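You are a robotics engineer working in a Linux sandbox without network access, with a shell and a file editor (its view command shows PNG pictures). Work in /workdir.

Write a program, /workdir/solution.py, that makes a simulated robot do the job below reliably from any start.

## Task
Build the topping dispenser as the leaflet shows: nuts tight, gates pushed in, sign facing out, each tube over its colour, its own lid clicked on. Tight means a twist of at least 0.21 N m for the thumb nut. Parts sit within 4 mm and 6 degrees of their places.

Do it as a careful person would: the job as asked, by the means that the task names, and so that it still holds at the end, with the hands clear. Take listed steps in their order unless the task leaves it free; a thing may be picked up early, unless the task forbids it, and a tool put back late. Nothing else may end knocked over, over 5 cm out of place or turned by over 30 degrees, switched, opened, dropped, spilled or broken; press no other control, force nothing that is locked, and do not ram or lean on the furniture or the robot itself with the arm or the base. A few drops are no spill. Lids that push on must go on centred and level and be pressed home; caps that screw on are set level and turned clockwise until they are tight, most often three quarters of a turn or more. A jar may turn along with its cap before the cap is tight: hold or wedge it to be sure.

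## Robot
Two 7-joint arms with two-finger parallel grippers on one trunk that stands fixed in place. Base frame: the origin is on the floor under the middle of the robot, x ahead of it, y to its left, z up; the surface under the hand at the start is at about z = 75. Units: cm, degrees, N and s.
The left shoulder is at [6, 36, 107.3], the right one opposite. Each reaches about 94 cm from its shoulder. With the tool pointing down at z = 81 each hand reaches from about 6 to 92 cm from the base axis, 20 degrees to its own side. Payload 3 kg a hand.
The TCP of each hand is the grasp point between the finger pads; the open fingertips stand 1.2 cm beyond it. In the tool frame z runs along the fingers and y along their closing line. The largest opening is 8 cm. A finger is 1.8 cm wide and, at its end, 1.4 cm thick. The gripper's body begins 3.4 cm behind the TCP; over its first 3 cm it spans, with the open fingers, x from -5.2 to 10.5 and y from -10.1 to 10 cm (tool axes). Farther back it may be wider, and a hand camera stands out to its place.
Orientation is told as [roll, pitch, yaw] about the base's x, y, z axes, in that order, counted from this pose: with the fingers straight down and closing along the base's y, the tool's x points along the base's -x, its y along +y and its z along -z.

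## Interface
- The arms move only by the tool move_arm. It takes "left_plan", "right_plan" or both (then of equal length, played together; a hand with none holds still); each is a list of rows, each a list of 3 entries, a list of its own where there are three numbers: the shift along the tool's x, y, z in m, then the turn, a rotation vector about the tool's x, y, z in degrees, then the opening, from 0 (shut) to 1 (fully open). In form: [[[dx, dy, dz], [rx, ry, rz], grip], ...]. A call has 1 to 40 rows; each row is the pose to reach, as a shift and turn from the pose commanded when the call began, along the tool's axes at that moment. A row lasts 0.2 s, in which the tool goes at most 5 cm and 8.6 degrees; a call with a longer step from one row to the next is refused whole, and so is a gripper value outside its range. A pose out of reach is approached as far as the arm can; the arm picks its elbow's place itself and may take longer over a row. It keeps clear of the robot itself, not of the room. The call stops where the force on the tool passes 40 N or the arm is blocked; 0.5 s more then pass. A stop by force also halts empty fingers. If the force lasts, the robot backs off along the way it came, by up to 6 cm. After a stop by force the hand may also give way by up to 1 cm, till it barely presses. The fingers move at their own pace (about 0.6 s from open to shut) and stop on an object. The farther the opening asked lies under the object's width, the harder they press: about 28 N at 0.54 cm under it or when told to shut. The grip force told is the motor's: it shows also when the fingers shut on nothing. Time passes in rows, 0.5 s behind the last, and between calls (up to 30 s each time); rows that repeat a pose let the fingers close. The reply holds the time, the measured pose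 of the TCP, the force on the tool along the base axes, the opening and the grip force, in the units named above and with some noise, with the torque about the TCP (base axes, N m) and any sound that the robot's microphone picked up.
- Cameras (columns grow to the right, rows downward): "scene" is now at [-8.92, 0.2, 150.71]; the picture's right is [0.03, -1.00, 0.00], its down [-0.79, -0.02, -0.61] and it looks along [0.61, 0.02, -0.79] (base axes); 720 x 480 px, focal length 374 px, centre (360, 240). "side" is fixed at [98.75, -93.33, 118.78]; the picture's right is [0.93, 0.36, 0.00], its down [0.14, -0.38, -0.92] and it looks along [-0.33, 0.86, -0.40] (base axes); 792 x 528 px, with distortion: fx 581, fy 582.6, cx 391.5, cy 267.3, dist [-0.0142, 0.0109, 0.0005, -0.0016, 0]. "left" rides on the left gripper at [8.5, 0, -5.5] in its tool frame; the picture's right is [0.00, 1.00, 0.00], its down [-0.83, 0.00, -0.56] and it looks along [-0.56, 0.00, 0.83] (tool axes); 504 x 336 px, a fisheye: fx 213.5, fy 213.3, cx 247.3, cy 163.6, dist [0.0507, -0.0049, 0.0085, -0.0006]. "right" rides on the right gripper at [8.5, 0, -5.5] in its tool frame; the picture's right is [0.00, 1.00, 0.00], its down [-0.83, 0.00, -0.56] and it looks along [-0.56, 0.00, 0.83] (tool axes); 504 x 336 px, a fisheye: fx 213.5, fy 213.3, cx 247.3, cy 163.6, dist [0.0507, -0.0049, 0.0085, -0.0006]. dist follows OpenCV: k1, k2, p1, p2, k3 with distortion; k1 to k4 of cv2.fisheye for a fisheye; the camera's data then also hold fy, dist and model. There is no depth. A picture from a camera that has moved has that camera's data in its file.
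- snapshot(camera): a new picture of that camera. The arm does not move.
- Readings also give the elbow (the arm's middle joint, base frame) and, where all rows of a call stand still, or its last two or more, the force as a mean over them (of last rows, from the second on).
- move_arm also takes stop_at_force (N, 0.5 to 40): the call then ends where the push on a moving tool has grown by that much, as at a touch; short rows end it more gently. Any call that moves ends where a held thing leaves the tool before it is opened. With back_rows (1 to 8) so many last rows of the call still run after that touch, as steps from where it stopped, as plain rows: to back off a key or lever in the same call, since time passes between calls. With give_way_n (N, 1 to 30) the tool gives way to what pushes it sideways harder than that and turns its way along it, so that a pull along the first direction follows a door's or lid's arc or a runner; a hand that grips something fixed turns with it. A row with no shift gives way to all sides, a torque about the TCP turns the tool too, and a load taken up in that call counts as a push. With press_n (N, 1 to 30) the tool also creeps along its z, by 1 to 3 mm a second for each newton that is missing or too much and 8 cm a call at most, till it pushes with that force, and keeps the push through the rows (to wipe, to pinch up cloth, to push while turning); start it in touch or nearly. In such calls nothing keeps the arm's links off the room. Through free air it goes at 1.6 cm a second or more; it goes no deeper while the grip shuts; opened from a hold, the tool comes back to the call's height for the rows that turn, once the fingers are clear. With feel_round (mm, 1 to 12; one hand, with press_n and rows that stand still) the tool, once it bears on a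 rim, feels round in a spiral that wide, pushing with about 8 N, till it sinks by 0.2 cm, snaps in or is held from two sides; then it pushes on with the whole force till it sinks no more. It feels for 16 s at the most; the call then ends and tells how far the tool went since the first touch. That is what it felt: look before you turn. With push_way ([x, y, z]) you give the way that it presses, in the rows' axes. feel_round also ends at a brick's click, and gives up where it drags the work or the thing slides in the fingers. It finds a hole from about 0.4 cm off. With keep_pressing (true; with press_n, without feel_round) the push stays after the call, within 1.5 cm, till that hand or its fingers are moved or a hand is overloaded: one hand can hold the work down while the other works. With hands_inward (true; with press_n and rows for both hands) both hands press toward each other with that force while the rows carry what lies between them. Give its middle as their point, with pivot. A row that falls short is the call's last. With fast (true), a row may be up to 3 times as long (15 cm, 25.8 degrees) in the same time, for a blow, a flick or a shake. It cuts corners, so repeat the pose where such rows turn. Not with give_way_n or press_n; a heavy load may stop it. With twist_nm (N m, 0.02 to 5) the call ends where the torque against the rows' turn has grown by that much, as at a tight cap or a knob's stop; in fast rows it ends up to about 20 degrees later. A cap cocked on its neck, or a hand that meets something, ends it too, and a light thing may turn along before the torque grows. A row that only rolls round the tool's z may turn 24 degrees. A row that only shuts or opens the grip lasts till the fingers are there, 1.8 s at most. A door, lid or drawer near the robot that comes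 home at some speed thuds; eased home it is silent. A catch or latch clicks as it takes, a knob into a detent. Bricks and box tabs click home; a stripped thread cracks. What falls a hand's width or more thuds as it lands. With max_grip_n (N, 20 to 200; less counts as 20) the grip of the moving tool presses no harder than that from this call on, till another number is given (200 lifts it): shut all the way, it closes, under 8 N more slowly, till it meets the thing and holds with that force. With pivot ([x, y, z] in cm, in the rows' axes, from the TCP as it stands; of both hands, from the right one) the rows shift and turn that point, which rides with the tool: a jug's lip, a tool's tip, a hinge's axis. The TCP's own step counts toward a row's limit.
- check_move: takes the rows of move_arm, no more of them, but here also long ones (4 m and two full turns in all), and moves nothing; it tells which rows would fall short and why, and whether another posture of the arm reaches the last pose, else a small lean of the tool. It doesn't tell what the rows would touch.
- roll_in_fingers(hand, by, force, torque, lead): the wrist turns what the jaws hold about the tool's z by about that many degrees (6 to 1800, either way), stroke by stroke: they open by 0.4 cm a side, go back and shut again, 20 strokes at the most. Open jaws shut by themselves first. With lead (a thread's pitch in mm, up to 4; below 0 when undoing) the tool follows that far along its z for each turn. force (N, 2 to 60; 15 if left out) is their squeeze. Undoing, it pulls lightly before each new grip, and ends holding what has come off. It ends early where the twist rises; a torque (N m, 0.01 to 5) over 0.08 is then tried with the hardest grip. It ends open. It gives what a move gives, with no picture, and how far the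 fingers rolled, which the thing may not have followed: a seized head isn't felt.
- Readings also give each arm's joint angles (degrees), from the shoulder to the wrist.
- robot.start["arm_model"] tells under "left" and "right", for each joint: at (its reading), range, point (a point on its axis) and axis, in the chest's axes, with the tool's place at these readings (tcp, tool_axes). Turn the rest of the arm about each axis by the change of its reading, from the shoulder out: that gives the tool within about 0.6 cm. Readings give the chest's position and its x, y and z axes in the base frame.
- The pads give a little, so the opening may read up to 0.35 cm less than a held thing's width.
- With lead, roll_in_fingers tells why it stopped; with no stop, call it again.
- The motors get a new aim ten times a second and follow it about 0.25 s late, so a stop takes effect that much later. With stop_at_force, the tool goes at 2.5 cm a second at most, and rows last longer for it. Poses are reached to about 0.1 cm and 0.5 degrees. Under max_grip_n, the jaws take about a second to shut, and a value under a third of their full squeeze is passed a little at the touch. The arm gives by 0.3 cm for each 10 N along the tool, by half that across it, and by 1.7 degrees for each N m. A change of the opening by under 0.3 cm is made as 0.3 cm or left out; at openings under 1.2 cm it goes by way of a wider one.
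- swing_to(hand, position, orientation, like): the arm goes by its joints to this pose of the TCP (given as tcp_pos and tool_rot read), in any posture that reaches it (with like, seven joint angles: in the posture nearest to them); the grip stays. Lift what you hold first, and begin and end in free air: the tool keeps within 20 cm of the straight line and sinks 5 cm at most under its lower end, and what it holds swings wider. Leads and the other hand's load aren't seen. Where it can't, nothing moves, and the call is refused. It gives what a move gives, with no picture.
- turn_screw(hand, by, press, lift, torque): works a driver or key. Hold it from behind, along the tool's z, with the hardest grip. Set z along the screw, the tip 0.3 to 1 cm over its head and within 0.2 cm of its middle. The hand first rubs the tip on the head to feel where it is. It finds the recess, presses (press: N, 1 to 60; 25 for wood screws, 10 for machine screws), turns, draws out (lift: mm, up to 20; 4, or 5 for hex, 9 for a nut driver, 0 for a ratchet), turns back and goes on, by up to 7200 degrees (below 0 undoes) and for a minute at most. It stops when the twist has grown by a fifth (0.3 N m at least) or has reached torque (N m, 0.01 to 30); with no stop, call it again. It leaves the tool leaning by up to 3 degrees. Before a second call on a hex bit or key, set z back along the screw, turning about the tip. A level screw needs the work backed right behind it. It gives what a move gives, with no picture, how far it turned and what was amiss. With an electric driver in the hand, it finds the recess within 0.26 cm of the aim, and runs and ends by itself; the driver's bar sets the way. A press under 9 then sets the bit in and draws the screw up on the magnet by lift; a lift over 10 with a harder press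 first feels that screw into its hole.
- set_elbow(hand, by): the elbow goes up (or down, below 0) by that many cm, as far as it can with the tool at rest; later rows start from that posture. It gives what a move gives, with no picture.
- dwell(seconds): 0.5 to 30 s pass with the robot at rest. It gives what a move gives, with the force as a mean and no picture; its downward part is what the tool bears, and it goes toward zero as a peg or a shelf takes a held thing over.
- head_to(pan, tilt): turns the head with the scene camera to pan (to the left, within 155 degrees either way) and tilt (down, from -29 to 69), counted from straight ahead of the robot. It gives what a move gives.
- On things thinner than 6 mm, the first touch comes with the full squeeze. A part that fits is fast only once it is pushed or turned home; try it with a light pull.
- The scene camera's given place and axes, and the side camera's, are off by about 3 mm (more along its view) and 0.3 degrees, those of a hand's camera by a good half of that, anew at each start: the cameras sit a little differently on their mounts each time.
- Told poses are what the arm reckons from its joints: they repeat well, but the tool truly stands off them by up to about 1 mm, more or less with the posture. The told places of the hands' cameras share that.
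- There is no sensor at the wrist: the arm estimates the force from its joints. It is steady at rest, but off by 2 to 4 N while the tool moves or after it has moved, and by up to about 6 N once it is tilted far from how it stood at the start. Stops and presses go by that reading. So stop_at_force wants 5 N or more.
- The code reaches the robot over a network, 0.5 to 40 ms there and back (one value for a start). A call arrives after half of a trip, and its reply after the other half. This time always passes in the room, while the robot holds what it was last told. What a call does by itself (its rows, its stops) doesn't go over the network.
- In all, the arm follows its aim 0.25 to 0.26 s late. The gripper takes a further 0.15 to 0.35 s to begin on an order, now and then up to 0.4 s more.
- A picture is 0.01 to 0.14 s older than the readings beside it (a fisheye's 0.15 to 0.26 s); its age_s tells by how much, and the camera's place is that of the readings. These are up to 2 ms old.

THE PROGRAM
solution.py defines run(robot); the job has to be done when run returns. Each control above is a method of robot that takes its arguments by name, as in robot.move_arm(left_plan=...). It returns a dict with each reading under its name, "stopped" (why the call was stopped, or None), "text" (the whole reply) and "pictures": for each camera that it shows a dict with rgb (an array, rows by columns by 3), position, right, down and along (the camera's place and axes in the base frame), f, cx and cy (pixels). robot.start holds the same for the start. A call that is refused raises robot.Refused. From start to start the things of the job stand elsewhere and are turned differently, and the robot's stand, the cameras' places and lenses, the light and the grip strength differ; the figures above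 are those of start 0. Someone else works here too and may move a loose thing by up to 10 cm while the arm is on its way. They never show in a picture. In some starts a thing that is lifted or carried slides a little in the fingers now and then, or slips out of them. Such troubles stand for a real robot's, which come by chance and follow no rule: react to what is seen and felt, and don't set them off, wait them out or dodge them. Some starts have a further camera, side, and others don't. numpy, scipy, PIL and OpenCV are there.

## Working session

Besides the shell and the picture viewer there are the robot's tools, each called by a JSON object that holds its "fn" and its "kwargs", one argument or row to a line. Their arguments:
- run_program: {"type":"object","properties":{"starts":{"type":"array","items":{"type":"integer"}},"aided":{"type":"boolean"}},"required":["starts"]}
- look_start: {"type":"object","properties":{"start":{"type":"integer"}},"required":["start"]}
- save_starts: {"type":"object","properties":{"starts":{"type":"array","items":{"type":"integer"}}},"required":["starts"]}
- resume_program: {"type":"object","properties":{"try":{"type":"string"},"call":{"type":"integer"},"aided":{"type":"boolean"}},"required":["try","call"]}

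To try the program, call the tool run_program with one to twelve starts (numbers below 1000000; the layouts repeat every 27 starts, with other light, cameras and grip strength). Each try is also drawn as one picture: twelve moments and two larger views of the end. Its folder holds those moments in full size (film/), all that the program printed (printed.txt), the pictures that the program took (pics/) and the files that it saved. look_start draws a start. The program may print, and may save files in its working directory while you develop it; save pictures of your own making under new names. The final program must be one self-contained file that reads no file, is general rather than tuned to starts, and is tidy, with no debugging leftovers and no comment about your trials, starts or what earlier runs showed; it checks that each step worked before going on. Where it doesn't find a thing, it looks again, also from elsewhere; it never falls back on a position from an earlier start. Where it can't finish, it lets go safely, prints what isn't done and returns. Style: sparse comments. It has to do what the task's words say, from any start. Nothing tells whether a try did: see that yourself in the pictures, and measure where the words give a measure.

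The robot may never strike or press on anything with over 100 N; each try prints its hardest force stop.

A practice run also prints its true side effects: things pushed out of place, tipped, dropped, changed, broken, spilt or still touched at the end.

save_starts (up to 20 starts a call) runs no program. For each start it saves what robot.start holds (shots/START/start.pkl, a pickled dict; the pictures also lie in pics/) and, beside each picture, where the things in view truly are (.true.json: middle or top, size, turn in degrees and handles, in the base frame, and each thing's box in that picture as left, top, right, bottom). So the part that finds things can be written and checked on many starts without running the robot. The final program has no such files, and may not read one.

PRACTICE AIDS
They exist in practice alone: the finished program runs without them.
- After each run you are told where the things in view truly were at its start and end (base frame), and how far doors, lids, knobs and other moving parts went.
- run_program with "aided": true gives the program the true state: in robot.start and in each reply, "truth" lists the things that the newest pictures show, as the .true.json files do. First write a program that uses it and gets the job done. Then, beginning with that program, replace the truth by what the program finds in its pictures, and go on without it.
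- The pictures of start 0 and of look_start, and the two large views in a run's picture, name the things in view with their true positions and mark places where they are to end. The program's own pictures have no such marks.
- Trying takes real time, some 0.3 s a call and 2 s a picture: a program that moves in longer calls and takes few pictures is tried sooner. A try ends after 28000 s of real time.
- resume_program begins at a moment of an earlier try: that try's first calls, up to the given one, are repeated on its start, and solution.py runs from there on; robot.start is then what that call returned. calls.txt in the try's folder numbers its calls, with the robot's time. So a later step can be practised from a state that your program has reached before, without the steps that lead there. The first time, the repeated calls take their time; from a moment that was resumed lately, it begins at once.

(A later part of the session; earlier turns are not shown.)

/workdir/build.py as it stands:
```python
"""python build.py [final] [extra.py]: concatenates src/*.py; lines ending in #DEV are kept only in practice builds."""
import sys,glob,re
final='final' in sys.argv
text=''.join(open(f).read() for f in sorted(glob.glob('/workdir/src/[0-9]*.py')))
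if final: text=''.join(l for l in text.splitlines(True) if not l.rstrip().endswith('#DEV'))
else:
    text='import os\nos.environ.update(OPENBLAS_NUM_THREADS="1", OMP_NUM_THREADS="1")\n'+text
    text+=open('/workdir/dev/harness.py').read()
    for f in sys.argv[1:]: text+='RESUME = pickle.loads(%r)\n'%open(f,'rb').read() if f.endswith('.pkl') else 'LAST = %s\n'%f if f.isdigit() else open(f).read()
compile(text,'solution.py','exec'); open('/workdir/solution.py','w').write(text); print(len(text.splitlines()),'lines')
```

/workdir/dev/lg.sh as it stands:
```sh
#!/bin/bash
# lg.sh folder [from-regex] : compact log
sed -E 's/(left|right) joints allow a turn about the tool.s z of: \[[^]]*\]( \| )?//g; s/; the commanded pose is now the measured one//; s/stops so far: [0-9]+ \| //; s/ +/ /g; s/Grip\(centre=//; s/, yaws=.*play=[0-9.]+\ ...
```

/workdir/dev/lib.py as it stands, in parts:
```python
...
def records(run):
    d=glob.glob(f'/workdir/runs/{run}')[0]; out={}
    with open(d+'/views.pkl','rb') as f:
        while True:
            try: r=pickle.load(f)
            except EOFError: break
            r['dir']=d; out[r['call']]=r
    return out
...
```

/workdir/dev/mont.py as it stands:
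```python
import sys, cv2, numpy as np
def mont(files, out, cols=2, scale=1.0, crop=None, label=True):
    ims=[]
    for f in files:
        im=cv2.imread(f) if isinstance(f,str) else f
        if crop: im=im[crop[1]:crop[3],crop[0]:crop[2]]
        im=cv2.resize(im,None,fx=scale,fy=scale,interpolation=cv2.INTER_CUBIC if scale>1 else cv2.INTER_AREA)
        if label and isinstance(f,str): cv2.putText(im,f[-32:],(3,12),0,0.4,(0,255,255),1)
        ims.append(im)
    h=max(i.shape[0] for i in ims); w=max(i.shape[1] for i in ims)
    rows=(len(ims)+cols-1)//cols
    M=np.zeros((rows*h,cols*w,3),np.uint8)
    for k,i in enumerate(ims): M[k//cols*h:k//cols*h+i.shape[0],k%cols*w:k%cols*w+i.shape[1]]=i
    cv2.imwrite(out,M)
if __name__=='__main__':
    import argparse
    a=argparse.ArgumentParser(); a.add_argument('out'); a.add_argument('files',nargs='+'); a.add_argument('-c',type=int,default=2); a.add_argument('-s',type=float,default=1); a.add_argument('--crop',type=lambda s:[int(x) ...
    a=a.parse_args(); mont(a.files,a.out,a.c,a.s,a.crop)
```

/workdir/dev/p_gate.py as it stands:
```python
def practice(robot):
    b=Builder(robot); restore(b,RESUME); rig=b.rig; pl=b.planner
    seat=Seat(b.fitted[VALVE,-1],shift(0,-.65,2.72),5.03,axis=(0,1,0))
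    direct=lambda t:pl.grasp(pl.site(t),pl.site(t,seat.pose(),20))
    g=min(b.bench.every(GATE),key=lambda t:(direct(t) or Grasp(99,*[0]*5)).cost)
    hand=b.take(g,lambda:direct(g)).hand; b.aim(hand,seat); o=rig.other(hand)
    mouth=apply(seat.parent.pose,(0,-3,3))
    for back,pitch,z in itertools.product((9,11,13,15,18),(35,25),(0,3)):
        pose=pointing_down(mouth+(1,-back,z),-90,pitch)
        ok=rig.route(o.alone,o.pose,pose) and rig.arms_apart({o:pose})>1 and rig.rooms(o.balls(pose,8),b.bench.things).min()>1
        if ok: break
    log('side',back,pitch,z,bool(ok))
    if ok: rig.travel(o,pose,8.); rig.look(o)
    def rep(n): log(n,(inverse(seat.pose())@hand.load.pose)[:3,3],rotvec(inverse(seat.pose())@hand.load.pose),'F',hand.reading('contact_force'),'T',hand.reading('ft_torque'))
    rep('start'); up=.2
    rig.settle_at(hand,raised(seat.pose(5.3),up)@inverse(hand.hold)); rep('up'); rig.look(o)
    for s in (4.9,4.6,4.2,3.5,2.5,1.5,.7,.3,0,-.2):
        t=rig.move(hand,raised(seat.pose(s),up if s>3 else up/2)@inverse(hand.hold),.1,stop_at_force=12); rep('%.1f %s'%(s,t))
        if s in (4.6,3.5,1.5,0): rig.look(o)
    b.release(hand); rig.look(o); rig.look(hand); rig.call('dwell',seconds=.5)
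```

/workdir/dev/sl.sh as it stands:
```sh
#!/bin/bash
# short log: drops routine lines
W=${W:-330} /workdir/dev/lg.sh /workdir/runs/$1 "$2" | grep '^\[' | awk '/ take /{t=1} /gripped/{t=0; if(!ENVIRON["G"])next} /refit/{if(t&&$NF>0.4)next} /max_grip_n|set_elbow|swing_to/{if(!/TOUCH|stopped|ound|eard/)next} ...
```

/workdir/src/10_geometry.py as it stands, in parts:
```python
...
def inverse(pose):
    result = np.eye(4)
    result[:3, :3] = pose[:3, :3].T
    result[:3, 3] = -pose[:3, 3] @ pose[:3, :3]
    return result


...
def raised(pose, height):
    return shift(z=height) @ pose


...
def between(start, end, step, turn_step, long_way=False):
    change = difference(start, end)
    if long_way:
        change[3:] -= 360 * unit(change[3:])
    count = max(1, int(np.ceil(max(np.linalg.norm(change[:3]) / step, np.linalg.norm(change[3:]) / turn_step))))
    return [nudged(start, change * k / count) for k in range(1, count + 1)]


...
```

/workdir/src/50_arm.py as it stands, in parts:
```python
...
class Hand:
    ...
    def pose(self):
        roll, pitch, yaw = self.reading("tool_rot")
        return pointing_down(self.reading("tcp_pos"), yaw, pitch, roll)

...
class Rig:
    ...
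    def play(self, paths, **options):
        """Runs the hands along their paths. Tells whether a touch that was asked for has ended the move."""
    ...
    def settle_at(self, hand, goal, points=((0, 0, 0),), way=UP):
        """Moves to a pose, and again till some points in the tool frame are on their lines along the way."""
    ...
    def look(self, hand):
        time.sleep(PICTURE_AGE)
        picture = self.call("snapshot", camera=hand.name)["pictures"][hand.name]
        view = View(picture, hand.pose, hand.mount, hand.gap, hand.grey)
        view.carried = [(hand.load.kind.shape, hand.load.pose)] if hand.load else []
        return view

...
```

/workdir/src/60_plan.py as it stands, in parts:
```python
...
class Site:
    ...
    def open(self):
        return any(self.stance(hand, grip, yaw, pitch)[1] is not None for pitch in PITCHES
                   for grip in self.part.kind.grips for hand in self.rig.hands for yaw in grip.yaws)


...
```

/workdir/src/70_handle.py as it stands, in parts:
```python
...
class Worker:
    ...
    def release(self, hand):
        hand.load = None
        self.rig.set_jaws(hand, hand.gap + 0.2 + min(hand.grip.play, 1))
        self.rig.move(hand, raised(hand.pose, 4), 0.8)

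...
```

View /tmp/m.png

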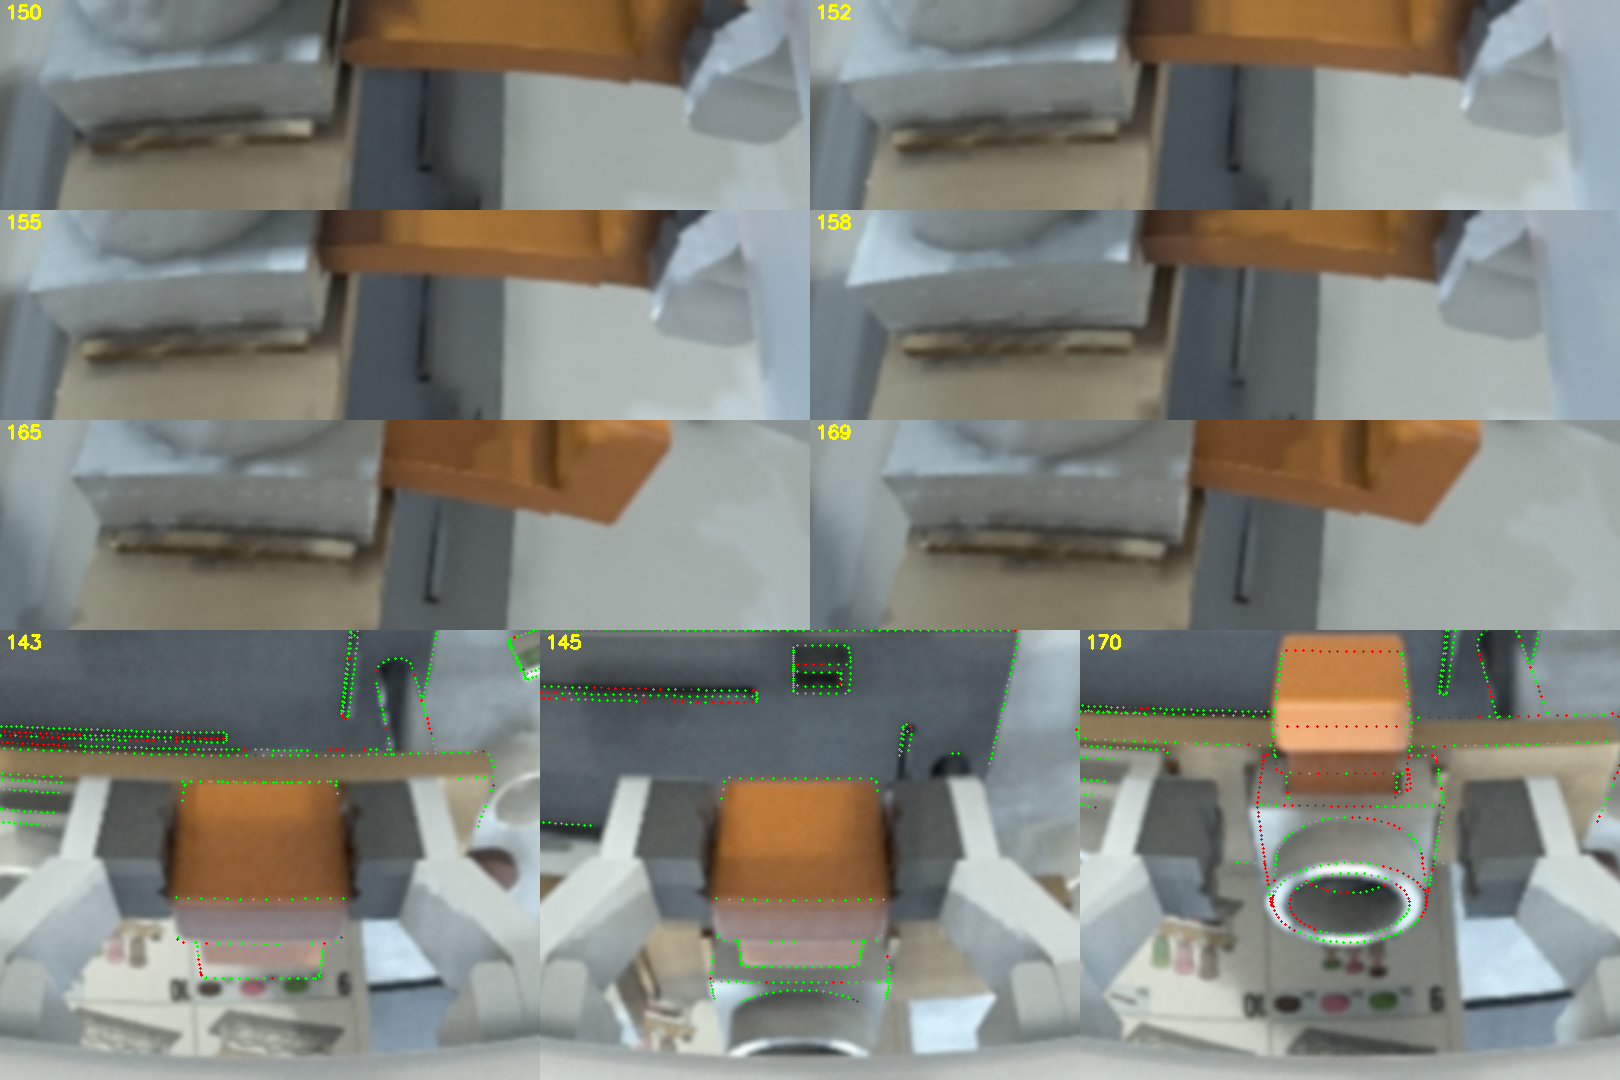

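```bash
cd /workdir && python - <<'EOF'
s=open('dev/p_gate.py').read()
s=s[:s.index("    rep('start')")].replace("(9,11,13,15,18),(35,25),(0,3)","(13,15,18),(-25,-15,0),(-3,0,3)").replace("-90,pitch","90,pitch")+'''    up=0.02
    rig.settle_at(hand,raised(seat.pose(5.3),up)@inverse(hand.hold)); rep('up'); rig.look(o)
    for s in (4.9,4.7,4.5,4.3,4.1,3.8,3.5,3,2.5,2,1.5,1,.6,.3,0,-.2):
        goal=raised(seat.pose(s),up)@inverse(hand.hold)
        t=rig.play({hand:between(hand.pose,goal,.1,5)+[goal]*3},stop_at_force=30); rep('%.1f %s'%(s,t))
        if s in (4.5,4.1,3,1.5,0): rig.look(o)
    rig.look(hand); b.release(hand); rig.look(o); rig.look(hand)
'''
open('dev/p_gate.py','w').write(s)
EOF
python build.py dev/p_gate.py runs/026_start20/state_14.pkl; ls runs/028_start20/pics | head -30 | tr '\n' ' '
```

```text
2251 lines
158_left.json 158_left.png 161_left.json 161_left.png 163_left.json 163_left.png 172_left.json 172_left.png 174_left.json 174_left.png 181_right.json 181_right.png 183_right.json 183_right.png 186_right.json 186_right.png 189_right.json 189_right.png 192_right.json 192_right.png 197_right.json 197_right.png 201_right.json 201_right.png 202_left.json 202_left.png 
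```

{"fn": "resume_program", "kwargs": {
  "try": "026_start20",
  "call": 130
}}

```text
start 20: the program ran to its end; ended at 330 s after 52 calls; force stops 0; side effects: none; picture: runs/029_start20/film.png
truly, at the start (base frame, cm): dispenser stand middle [61.7, 5.9, 80.9], turned 86.0 degrees; crumb tray middle [85.5, -11.4, 75.8], turned -5.0 degrees; dispenser bridge middle [49.6, 9.0, 75.8], turned 90.0 degrees; topping sign middle [63.8, -22.4, 76.9], turned 110.0 degrees; topping cup middle [51.3, -16.3, 76.6], turned 160.0 degrees; valve body middle [58.0, 31.2, 78.3], turned 90.0 degrees; slide gate middle [66.2, 60.9, 76.3], turned -81.0 degrees; chocolate chip tube middle [48.4, 58.9, 79.6], turned -172.0 degrees; topping cup middle [60.5, -44.6, 76.6], turned 173.0 degrees; valve body middle [78.7, 23.1, 77.7], turned -106.0 degrees; slide gate middle [83.0, 34.1, 76.3], turned 165.0 degrees; sprinkle tube middle [50.0, 31.2, 80.3], turned 90.0 degrees; topping cup middle [31.7, -37.4, 76.6], turned 137.0 degrees; valve body middle [69.8, 50.1, 77.7], turned 60.0 degrees; slide gate middle [69.7, 40.6, 76.3], turned -134.0 degrees; pistachio tube middle [40.2, 40.6, 79.6], turned 118.0 degrees
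truly, at the end (base frame, cm): dispenser stand middle [61.7, 5.9, 80.9], turned 86.0 degrees; crumb tray middle [85.5, -11.4, 75.8], turned -5.0 degrees; dispenser bridge middle [60.9, 5.9, 85.2], turned -94.0 degrees; topping sign middle [63.8, -22.4, 76.9], turned 110.0 degrees; topping cup middle [51.3, -16.3, 76.6], turned 160.0 degrees; valve body middle [61.4, 13.5, 86.2], turned 86.0 degrees; slide gate middle [66.2, 60.9, 76.3], turned -81.0 degrees; chocolate chip tube middle [48.4, 58.9, 79.6], turned -172.0 degrees; topping cup middle [60.5, -44.6, 76.6], turned 173.0 degrees; valve body middle [61.0, 6.0, 86.2], turned 86.0 degrees; slide gate middle [83.0, 34.1, 76.3], turned 165.0 degrees; sprinkle tube middle [50.0, 31.2, 80.3], turned 90.0 degrees; topping cup middle [31.7, -37.4, 76.6], turned 137.0 degrees; valve body middle [60.4, -1.7, 86.2], turned -93.0 degrees; slide gate middle [61.1, -1.8, 87.4], turned 87.0 degrees; pistachio tube middle [40.2, 40.6, 79.6], turned 118.0 degrees
```

```bash
cd /workdir && G=1 dev/sl.sh 029_start20 | cut -c1-210 | head -60; python -c "
exec(open('/workdir/dev/lib.py').read()); print([(k,r['hand']) for k,r in records('029_start20').items()])"
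```

```text
[130] take slide gate (69.78 40.59 75.00|-133.8) left (0, -3.4, 2.0) lean 0 2.47
[142] gripped 2.81 18.6 [.5 .4 1.1] [ .03 .04 -.01 .07 -.21 -.03]
[145] hold [-.05 -.01] .48 SLID [-.12 0 -.09 0 -3.54 0 ] .57 SLID [-.14 0 -.08 .05 -3.58 .02] .50 gap 2.81
[147] hold [ 0 -.] .62 SLID [ .08 0 .11 0 2.23 0 ] .64 SLID [-.06 -.01 .18 .07 2.08 .11] .60 gap 2.81
[147] refit valve body (60.36 -1.76 83.40|86.6) [-.19 .03 0 0 0 .19] .54
[149] side 18 -25 -3 True
[155] up [ .04 -5.27 .02] [-.19 .1 .09] F [-.4 .3 .2]
[157] 4.9 False [-.02 -4.97 0 ] [-.09 .1 .09] F [ .7 3.3 -.9]
[158] 4.7 False [ .04 -4.76 .06] [-.09 -.1 -.11] F [2.8 .4 1.7]
[159] 4.5 False [ .01 -4.54 .07] [ .21 0 -.11] F [6. 1.2 1.4]
[161] 4.3 False [ .02 -4.38 .12] [-.09 0 -.01] F [ 6.4 -.1 .2]
[162] 4.1 False [ .01 -4.22 .08] [-.09 0 -.01] F [9.7 1. 3.4]
[164] 3.8 False [ .05 -3.78 .08] [ .01 0 -.01] F [10.1 .7 4.8]
[165] 3.5 False [ .01 -3.55 .09] [ .01 0 -.11] F [10.7 0 3.7]
[166] 3.0 False [ .04 -3.01 .07] [ .01 0 -.21] F [11.6 2.9 5.2]
[168] 2.5 False [ .04 -2.57 .05] [-.09 0 .19] F [11.4 1.3 6.5]
[169] 2.0 False [ .07 -2.1 .05] [-.19 0 -.01] F [12.6 4.3 7.4]
[170] 1.5 False [ .05 -1.47 .03] [ .21 0 -.01] F [13. 5.7 8.2]
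[172] 1.0 False [ .05 -.94 -.01] [ .11 0 -.11] F [11.5 5.2 5.7]
[173] .6 False [ 0 -.58 0 ] [ .01 -.1 -.01] F [11.8 7.3 5.5]
[174] .3 False [0 -.34 0 ] [.01 0 .09] F [10.3 7.4 5.3]
[175] .0 False [-.04 -.01 .01] [-.29 -.1 -.11] F [12.4 6.8 5.8]
[177] -.2 False [-.02 .14 .04] [-.09 0 .09] F [11.9 2. 3.6]
[182] end; cpu 21.71
[(133, 'left'), (135, 'left'), (145, 'left'), (147, 'left'), (151, 'right'), (156, 'right'), (160, 'right'), (163, 'right'), (167, 'right'), (171, 'right'), (176, 'right'), (178, 'left'), (181, 'right'), (182, 'left')]
```

```bash
cd /workdir && wc -l src/* dev/*.py dev/*.sh
```

```text
   274 src/10_geometry.py
   174 src/20_parts.py
   269 src/30_view.py
   172 src/40_find.py
    89 src/45_bench.py
   322 src/50_arm.py
   292 src/60_plan.py
   327 src/70_handle.py
   228 src/90_run.py
    22 dev/acc.py
    44 dev/base0.py
    25 dev/calibrate_old.py
    45 dev/cam.py
    12 dev/d1.py
    61 dev/dry.py
    23 dev/dry_stubs.py
     8 dev/ed.py
    80 dev/harness.py
    80 dev/lib.py
    10 dev/m1.py
    10 dev/m2.py
   106 dev/measure.py
     4 dev/mem.py
    18 dev/mont.py
    17 dev/o1.py
    17 dev/o2.py
    14 dev/ortho0.py
     7 dev/ov.py
     8 dev/p1.py
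    21 dev/p_gate.py
    19 dev/rt.py
     1 dev/short.py
    11 dev/survey.py
    34 dev/tips.py
     2 dev/dryall.sh
     3 dev/lg.sh
     3 dev/sl.sh
  2852 total
```

```bash
cd /workdir && cat src/70_handle.py
```

```text
# ---------------------------------------------------------------- handling parts

SURVEY = [(x, pitch, ys) for x, pitch in ((70, 0), (60, 15), (41, 20)) for ys in ((38, -12), (12, -38))]
NUT_TORQUE, NUT_LEAD = 0.3, 1.25
IN_HAND = (0.1, 0.03, 0, 0, 0, 0)
SUNK = (0, 0.03, 0.3, 0, 4, 0)
SLID = (0.3, 0.03, 0.3, 1, 4, 0.5)
IN_PLACE = (0.12, 0.12, 0, 0, 0, 1)
FIXED = (0.001, 0.001, 0, 0, 0, 0)
ASKEW = (0.3, 0.3, 0.2, 3, 3, 3)


class Worker:
    """Looks at parts, takes them, puts them down and fits them."""

    def __init__(self, robot):
        self.rig = Rig(robot)
        self.bench = self.planner = None

    def tour(self, height=107):
        """Takes pictures of the whole table with both hands, from above everything."""
        rig, views = self.rig, {hand: [] for hand in self.rig.hands}
        for hand in rig.hands:
            hand.opening = FULLY_OPEN
        rig.play({hand: between(hand.pose, raised(hand.pose, 108 - hand.pose[2, 3]), 3, 7) for hand in rig.hands})
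        for x, pitch, ys in SURVEY:
            goals = {hand: pointing_down((x, y, height), 0, pitch) for hand, y in zip(rig.hands, ys)}
            rig.play({hand: between(hand.pose, goal, 3.5, 7) + [goal] for hand, goal in goals.items()})
            for hand in rig.hands:
                views[hand].append(rig.look(hand))
        return views

    def refit(self, thing, views, sigma=ON_TABLE, least=POSSIBLE):
        """Refines a thing's pose, but not its height, and tells whether it was seen where it is expected."""
        seen = examine(thing.kind, thing.pose, views, self.bench.others(thing), sigma, reach=15, starts=100)
        log("  refit", thing.kind.name, P(seen.pose), difference(thing.pose, seen.pose), seen.score)  #DEV
        if seen.score < least:
            return False
        self.bench.relocate(thing, seen.pose)
        thing.score = seen.score
        return True

    def look_round(self, hand, point):
        """Views of a point from some sides."""
        views = []
        self.rig.make_ready(hand)
        for yaw in (0, -70, 70):
            out = unit((point - hand.shoulder) * (1, 1, 0))
            heading = np.degrees(np.arctan2(out[1], out[0])) + yaw
            for back, pitch, height in itertools.product((0, 6, -8, 12, -16, 20), (0, 20), (20, 33)):
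                pose = pointing_down((*(point - back * out)[:2], TABLE_Z + height), heading, pitch)
                own = hand.balls(pose, FULLY_OPEN)
                if (hand.slack(pose) > 1 and self.rig.rooms(own, [self.bench.wall, *self.bench.things]).min() > 2
                        and self.rig.route(hand.alone, hand.pose, pose)):
                    self.rig.travel(hand, pose, FULLY_OPEN)
                    views.append(self.rig.look(hand))
                    break
        return views

    def nearer_hand(self, point):
        return self.rig.hands[int(point[1] < 0)]

    def find_again(self, thing):
        """Searches for a thing from round its last place, then from all over the table, and looks closely at it."""
        bench, views = self.bench, []
        known = bench.others(thing, *bench.riders(thing))

        def search_near(centre, reach):
            views.extend(self.look_round(self.nearer_hand(centre), centre))
            reach += thing.kind.shape.radius
            return bench.search([thing.kind], views, known, (centre[:2] - reach, centre[:2] + reach))

        found = search_near(thing.centre, 25)
        if not found or found[0].score < SURE:
            for hand in self.rig.hands:
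                self.rig.park(hand)
            views += sum(self.tour().values(), [])
            found = bench.search([thing.kind], views, known)
        if found and np.linalg.norm(found[0].centre - thing.centre) > 12:
            found = search_near(found[0].centre, 5)
        log("  found again", thing.kind.name, [(P(each.pose), round(each.score, 2)) for each in found])  #DEV
        if not found:
            raise Trouble(f"the {thing.kind.name} can't be found")
        bench.relocate(thing, found[0].pose)

    def measure_stand(self, *hands):
        stand = self.bench.the(STAND)
        views = [view for hand in hands for view in self.look_round(hand, stand.centre)]
        if not self.refit(stand, views, least=SEEN):
            self.find_again(stand)
        for bridge in self.bench.every(BRIDGE):
            if bridge.parent:
                self.refit(bridge, views, IN_PLACE)

    def confirm(self, thing, hand):
        """Looks at a thing from where the hand is. Tells whether it is still about where it was."""
        before, view = thing.pose, self.rig.look(hand)
        for other in self.bench.others(thing):
            if other.kind in SMALL and not other.parent and np.linalg.norm(other.centre - thing.centre) < 13:
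                self.refit(other, [view], least=SURE)
        if not self.refit(thing, [view], least=SEEN):
            self.find_again(thing)
            return False
        distance, angle = apart(before, thing.pose)
        return distance < 0.8 and (angle < 6 or not thing.kind.period)

    def take(self, thing, plan):
        """Takes a thing by the grasp that plan() gives, following it if it has been moved."""
        rig = self.rig
        for _ in range(8):
            grasp = plan()
            if grasp is None:
                raise Trouble(f"there is no way to take the {thing.kind.name}")
            hand, tool = grasp.hand, thing.pose @ grasp.take
            log(" take", thing.kind.name, P(thing.pose), hand.name, grasp.grip, "lean %.0f" % lean_of(tool), grasp.cost)  #DEV
            tips = over_table(hand.balls(tool, grasp.grip.width)) + TABLE_Z
            hover = thing.surface()[:, 2].max() + 2.2 - tips
            rig.make_ready(hand)
            above, end = raised(tool, max(hover + 5, TABLE_Z + 12 - tips)), grasp.goal @ inverse(grasp.hold)
            there = rig.route(hand.alone, hand.pose, above)
            onward = there and rig.route(hand.alone, above, raised(end, 6), thing, grasp.hold)
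            if not onward or not rig.safe(hand, [*there, *between(above, tool, 3, 7), above, *onward, end], 0.2):
                log("  no way", bool(there), bool(onward))  #DEV
                hand.failures.append(tool)
                continue
            rig.play({hand: there})
            rig.set_jaws(hand, FULLY_OPEN)
            if self.confirm(thing, hand):
                rig.move(hand, raised(thing.pose @ grasp.take, hover), 1.5)
                if self.confirm(thing, hand):
                    break
        else:
            raise Trouble(f"the {thing.kind.name} can't be made out")
        tool = thing.pose @ grasp.take
        rig.set_jaws(hand, grasp.grip.width + grasp.grip.play)
        rig.move(hand, raised(tool, hover - 1.5))
        if rig.move(hand, tool, 0.35, stop_at_force=6) and apart(hand.pose, tool)[0] > 0.25:
            hand.failures.append(tool)
            raise Trouble(f"the fingers met something over the {thing.kind.name}")
        rig.settle_at(hand, tool)
        rig.set_jaws(hand, 0, GENTLE if thing.kind in SMALL else FIRM)
        log("  gripped", hand.gap, hand.reading("grasp_force"), hand.reading("contact_force"), difference(tool, hand.pose))  #DEV
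        if not -min(0.5, 0.8 * grasp.grip.width) < hand.gap - grasp.grip.width < 0.3:
            rig.set_jaws(hand, max(hand.gap + 0.6, grasp.grip.width + grasp.grip.play))
            raise Trouble(f"the {thing.kind.name} wasn't gripped well")
        miss = difference(np.eye(4), inverse(hand.pose) @ tool) * (1, 0, 1, 0, 1, 0)
        hand.load, hand.hold, hand.grip = thing, nudged(np.eye(4), miss) @ grasp.hold, grasp.grip
        rig.move(hand, raised(tool, 2), 0.6)
        return grasp

    def check_hold(self, hand, view):
        """Measures how the load lies in the fingers."""
        options = []
        for sigma, reach, doubt in ((IN_HAND, 6, 0), (SUNK, 24, 0.1), (SLID, 24, 0.17)):
            hold, score = fit(hand.load.kind.shape, hand.hold, [view.in_tool_frame()], sigma, (), reach,
                              inverse(hand.hold)[:3, 3], 12 * reach)
            options.append((score - (doubt or min(apart(hand.hold, hold)[0] ** 2 * 4, 0.12)), hold))
        hold = max(options, key=lambda option: option[0])[1]
        log("  hold", difference(hand.hold, options[0][1])[:2], options[0][0], *([] if hold is options[0][1] else [x for s, h in options[1:] for x in ("SLID", difference(hand.hold, h), s)]), "gap", hand.gap)  #DEV
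        hand.hold, hand.load.pose = hold, hand.pose @ hold

    def release(self, hand):
        hand.load = None
        self.rig.set_jaws(hand, hand.gap + 0.2 + min(hand.grip.play, 1))
        self.rig.move(hand, raised(hand.pose, 4), 0.8)

    def put_down(self, hand, goal):
        rig, thing = self.rig, hand.load
        rig.travel(hand, raised(goal @ inverse(hand.hold), 3))
        self.check_hold(hand, rig.look(hand))
        tool = goal @ inverse(hand.hold)
        if not rig.move(hand, raised(tool, 0.4), 0.4, stop_at_force=6):
            rig.move(hand, raised(tool, -0.1), 0.15, stop_at_force=6)
        if hand.pose[2, 3] > tool[2, 3] + 0.8:
            raise Trouble(f"something is in the way under the {thing.kind.name}")
        self.release(hand)
        if tilt_of(goal) < 40:
            goal = shift(*goal[:2, 3], TABLE_Z) @ turn(z=yaw_of(goal))
        self.bench.relocate(thing, goal)

    def relay(self, thing, plan):
        grasp = self.take(thing, plan)
        self.put_down(grasp.hand, grasp.goal)

    def clear_away(self, thing, reserved):
        self.make_room(thing, reserved)
        self.relay(thing, lambda: self.planner.stopover(thing, reserved=reserved))

    def make_room(self, thing, reserved=()):
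        reserved = [*reserved, Thing(ELBOW_ROOM, shift(*thing.centre))]
        for other in self.planner.crowders(thing):
            self.relay(other, lambda: self.planner.stopover(other, reserved=reserved))

    def aim(self, hand, seat):
        """Brings the load to the mouth of its seat, looking at both on the way."""
        rig, parent, views = self.rig, seat.parent, []
        for go, height in ((rig.travel, 6), (rig.move, 1.5)):
            go(hand, raised(seat.pose(seat.depth + 1.5) @ inverse(hand.hold), height))
            views.append(rig.look(hand))
            self.check_hold(hand, views[-1])
            if (views[-1].sees(parent.surface(100), self.bench.blockers(parent)).mean() > 0.25
                    and not self.refit(parent, views, FIXED if parent.kind is STAND else IN_PLACE, FAINT)):
                raise Trouble(f"the {parent.kind.name} isn't where it was")
        rig.move(hand, seat.pose(seat.depth + 0.8) @ inverse(hand.hold), 0.5, max_grip_n=FIRM)
        rig.settle_at(hand, seat.pose(seat.depth + 0.4) @ inverse(hand.hold),
                      apply(hand.hold, hand.load.kind.leads), seat.way)

    def shortfall(self, hand, seat):
        return (seat.pose() - hand.load.pose)[:3, 3] @ seat.way

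    def slide_in(self, hand, seat):
        """Pushes the load into its seat, feeling round where it catches, and lets go."""
        rig = self.rig
        for _ in range(3):
            self.aim(hand, seat)
            rig.move(hand, seat.pose(-0.3) @ inverse(hand.hold), 0.15, stop_at_force=7)
            log("  short", self.shortfall(hand, seat))  #DEV
            if self.shortfall(hand, seat) > seat.stiff + 0.2:
                before = hand.pose  #DEV
                rig.play({hand: [hand.pose] * 3}, press_n=10, feel_round=3,
                         push_way=(seat.way @ hand.pose[:3, :3]).tolist())
                log("  felt", self.shortfall(hand, seat), difference(np.eye(4), inverse(before) @ hand.pose))  #DEV
            short = self.shortfall(hand, seat)
            if short < seat.stiff + 0.2:
                return self.release(hand)
            rig.move(hand, shift(*seat.way * (short - seat.depth - 1.5)) @ hand.pose, 0.4)
        raise Trouble(f"the {hand.load.kind.name} doesn't go home")

    def come_over(self, point, opening):
        """Brings the handier hand over a point, pointing down, with its last joint in the middle of its range."""
        tool = pointing_down(point)
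        hand = max(self.rig.hands, key=lambda each: 10 * min(each.slack(tool), 4) + each.side * point[1]
                   - apart(each.pose, tool)[0] / 3)
        tool = tool @ turn(z=hand.side * (hand.posture(tool)[0][6] + 45))
        self.rig.make_ready(hand)
        self.rig.travel(hand, raised(tool, 3), opening)
        return hand, tool

    def roll(self, hand, angle):
        """Rolls a nut for a while. Gives how far, and whether it is tight."""
        rig = self.rig
        reply = rig.call("roll_in_fingers", hand=hand.name, by=angle, force=20, lead=np.sign(angle) * NUT_LEAD,
                         torque=NUT_TORQUE if angle > 0 else 3 * NUT_TORQUE)
        hand.opening = hand.gap
        rig.move(hand, hand.pose @ turn(z=hand.side * np.clip(hand.reading("joint angles")[6] + 45, -90, 90)))
        rig.call("set_elbow", hand=hand.name, by=15)
        return float(reply["fingers rolled"]), "torque asked for" in (reply["stopped"] or "")

    def tighten(self, nut):
        rig = self.rig
        hand, tool = self.come_over(apply(nut.pose, (0, 0, 2.65)), 4.6)
        rig.settle_at(hand, tool)
        tight = any(self.roll(hand, 1800)[1] for _ in range(5))
        rig.move(hand, raised(hand.pose, 9), 1.5)
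        rig.straighten(hand, tool[:3, 3] + 9 * UP)
        self.measure_stand(hand)
        if not tight:
            raise Trouble("the thumb nut doesn't get tight")
        log("  nut top", self.touch(apply(nut.pose, (np.sign(apply(inverse(nut.parent.pose), nut.centre)[0]) * 0, 0, 1.77)), 6))  #DEV

    def touch(self, point, force):
        """Presses down at a point with the shut fingers. Gives how far over it they stop and what was heard."""
        rig = self.rig
        hand, tool = self.come_over(point + FINGERTIP * UP, 0)
        rig.settle_at(hand, raised(tool, 1.5))
        rig.move(hand, raised(tool, -1.5), 0.1, stop_at_force=force)
        height = hand.pose[2, 3] - tool[2, 3]
        rig.move(hand, raised(tool, 3), 0.5)
        return height

    def click(self, lid):
        log("  pressed", self.touch(apply(lid.pose, (0, 0, 1.4)), 30))

    def install(self, things, seat):
        """Fits the handiest of some like parts and returns it."""
        planner = self.planner

        def target(thing):
            return planner.site(thing, seat.pose(), 20)

        def direct(thing):
            return planner.grasp(planner.site(thing), target(thing))

        grasps = {thing: direct(thing) for thing in things}
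        thing = min(things, key=lambda each: grasps[each].cost if grasps[each] else np.inf)
        if not grasps[thing]:
            self.make_room(thing)
            for _ in range(4):
                if not direct(thing):
                    self.relay(thing, lambda: planner.stopover(thing, target(thing)))
        hand = self.take(thing, lambda: direct(thing)).hand
        self.slide_in(hand, seat)
        thing.pose = seat.pose()
        if not self.in_place(thing, hand, seat.stiff):
            self.rig.lost.append(thing)
            raise Trouble(f"the {thing.kind.name} isn't in its place")
        thing.parent = seat.parent
        return thing

    def in_place(self, thing, hand, proud=0.0):
        """Whether a part is seen where it belongs, from where the hand is or else from round it."""
        for look in (lambda: [self.rig.look(hand)], lambda: self.look_round(hand, thing.centre)):
            seen = examine(thing.kind, raised(thing.pose, proud / 2), look(), self.bench.others(thing), ASKEW,
                           reach=15, starts=100)
            distance, angle = apart(raised(thing.pose, proud / 2), seen.pose)
            log("  seated", difference(thing.pose, seen.pose), seen.score)  #DEV
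            if seen.score > POSSIBLE and distance < 0.5 + proud / 2 and angle < 8:
                return True
        return False

    def recover(self):
        """Puts down what the hands still hold after a trouble, and looks for what has got lost or moved."""
        rig = self.rig
        for hand in rig.hands:
            if hand.load:
                self.put_down(hand, self.planner.parking(hand))
            elif hand.opening < FULLY_OPEN:
                rig.set_jaws(hand, hand.gap + (hand.opening == 0))
                rig.move(hand, raised(hand.pose, 4), 1)
        for thing in rig.lost:
            self.bench.relocate(thing, raised(thing.pose, TABLE_Z - thing.surface()[:, 2].min()))
        self.measure_stand(self.nearer_hand(self.bench.the(STAND).centre))
        while rig.lost:
            self.find_again(rig.lost[-1])
            rig.lost.pop()
```

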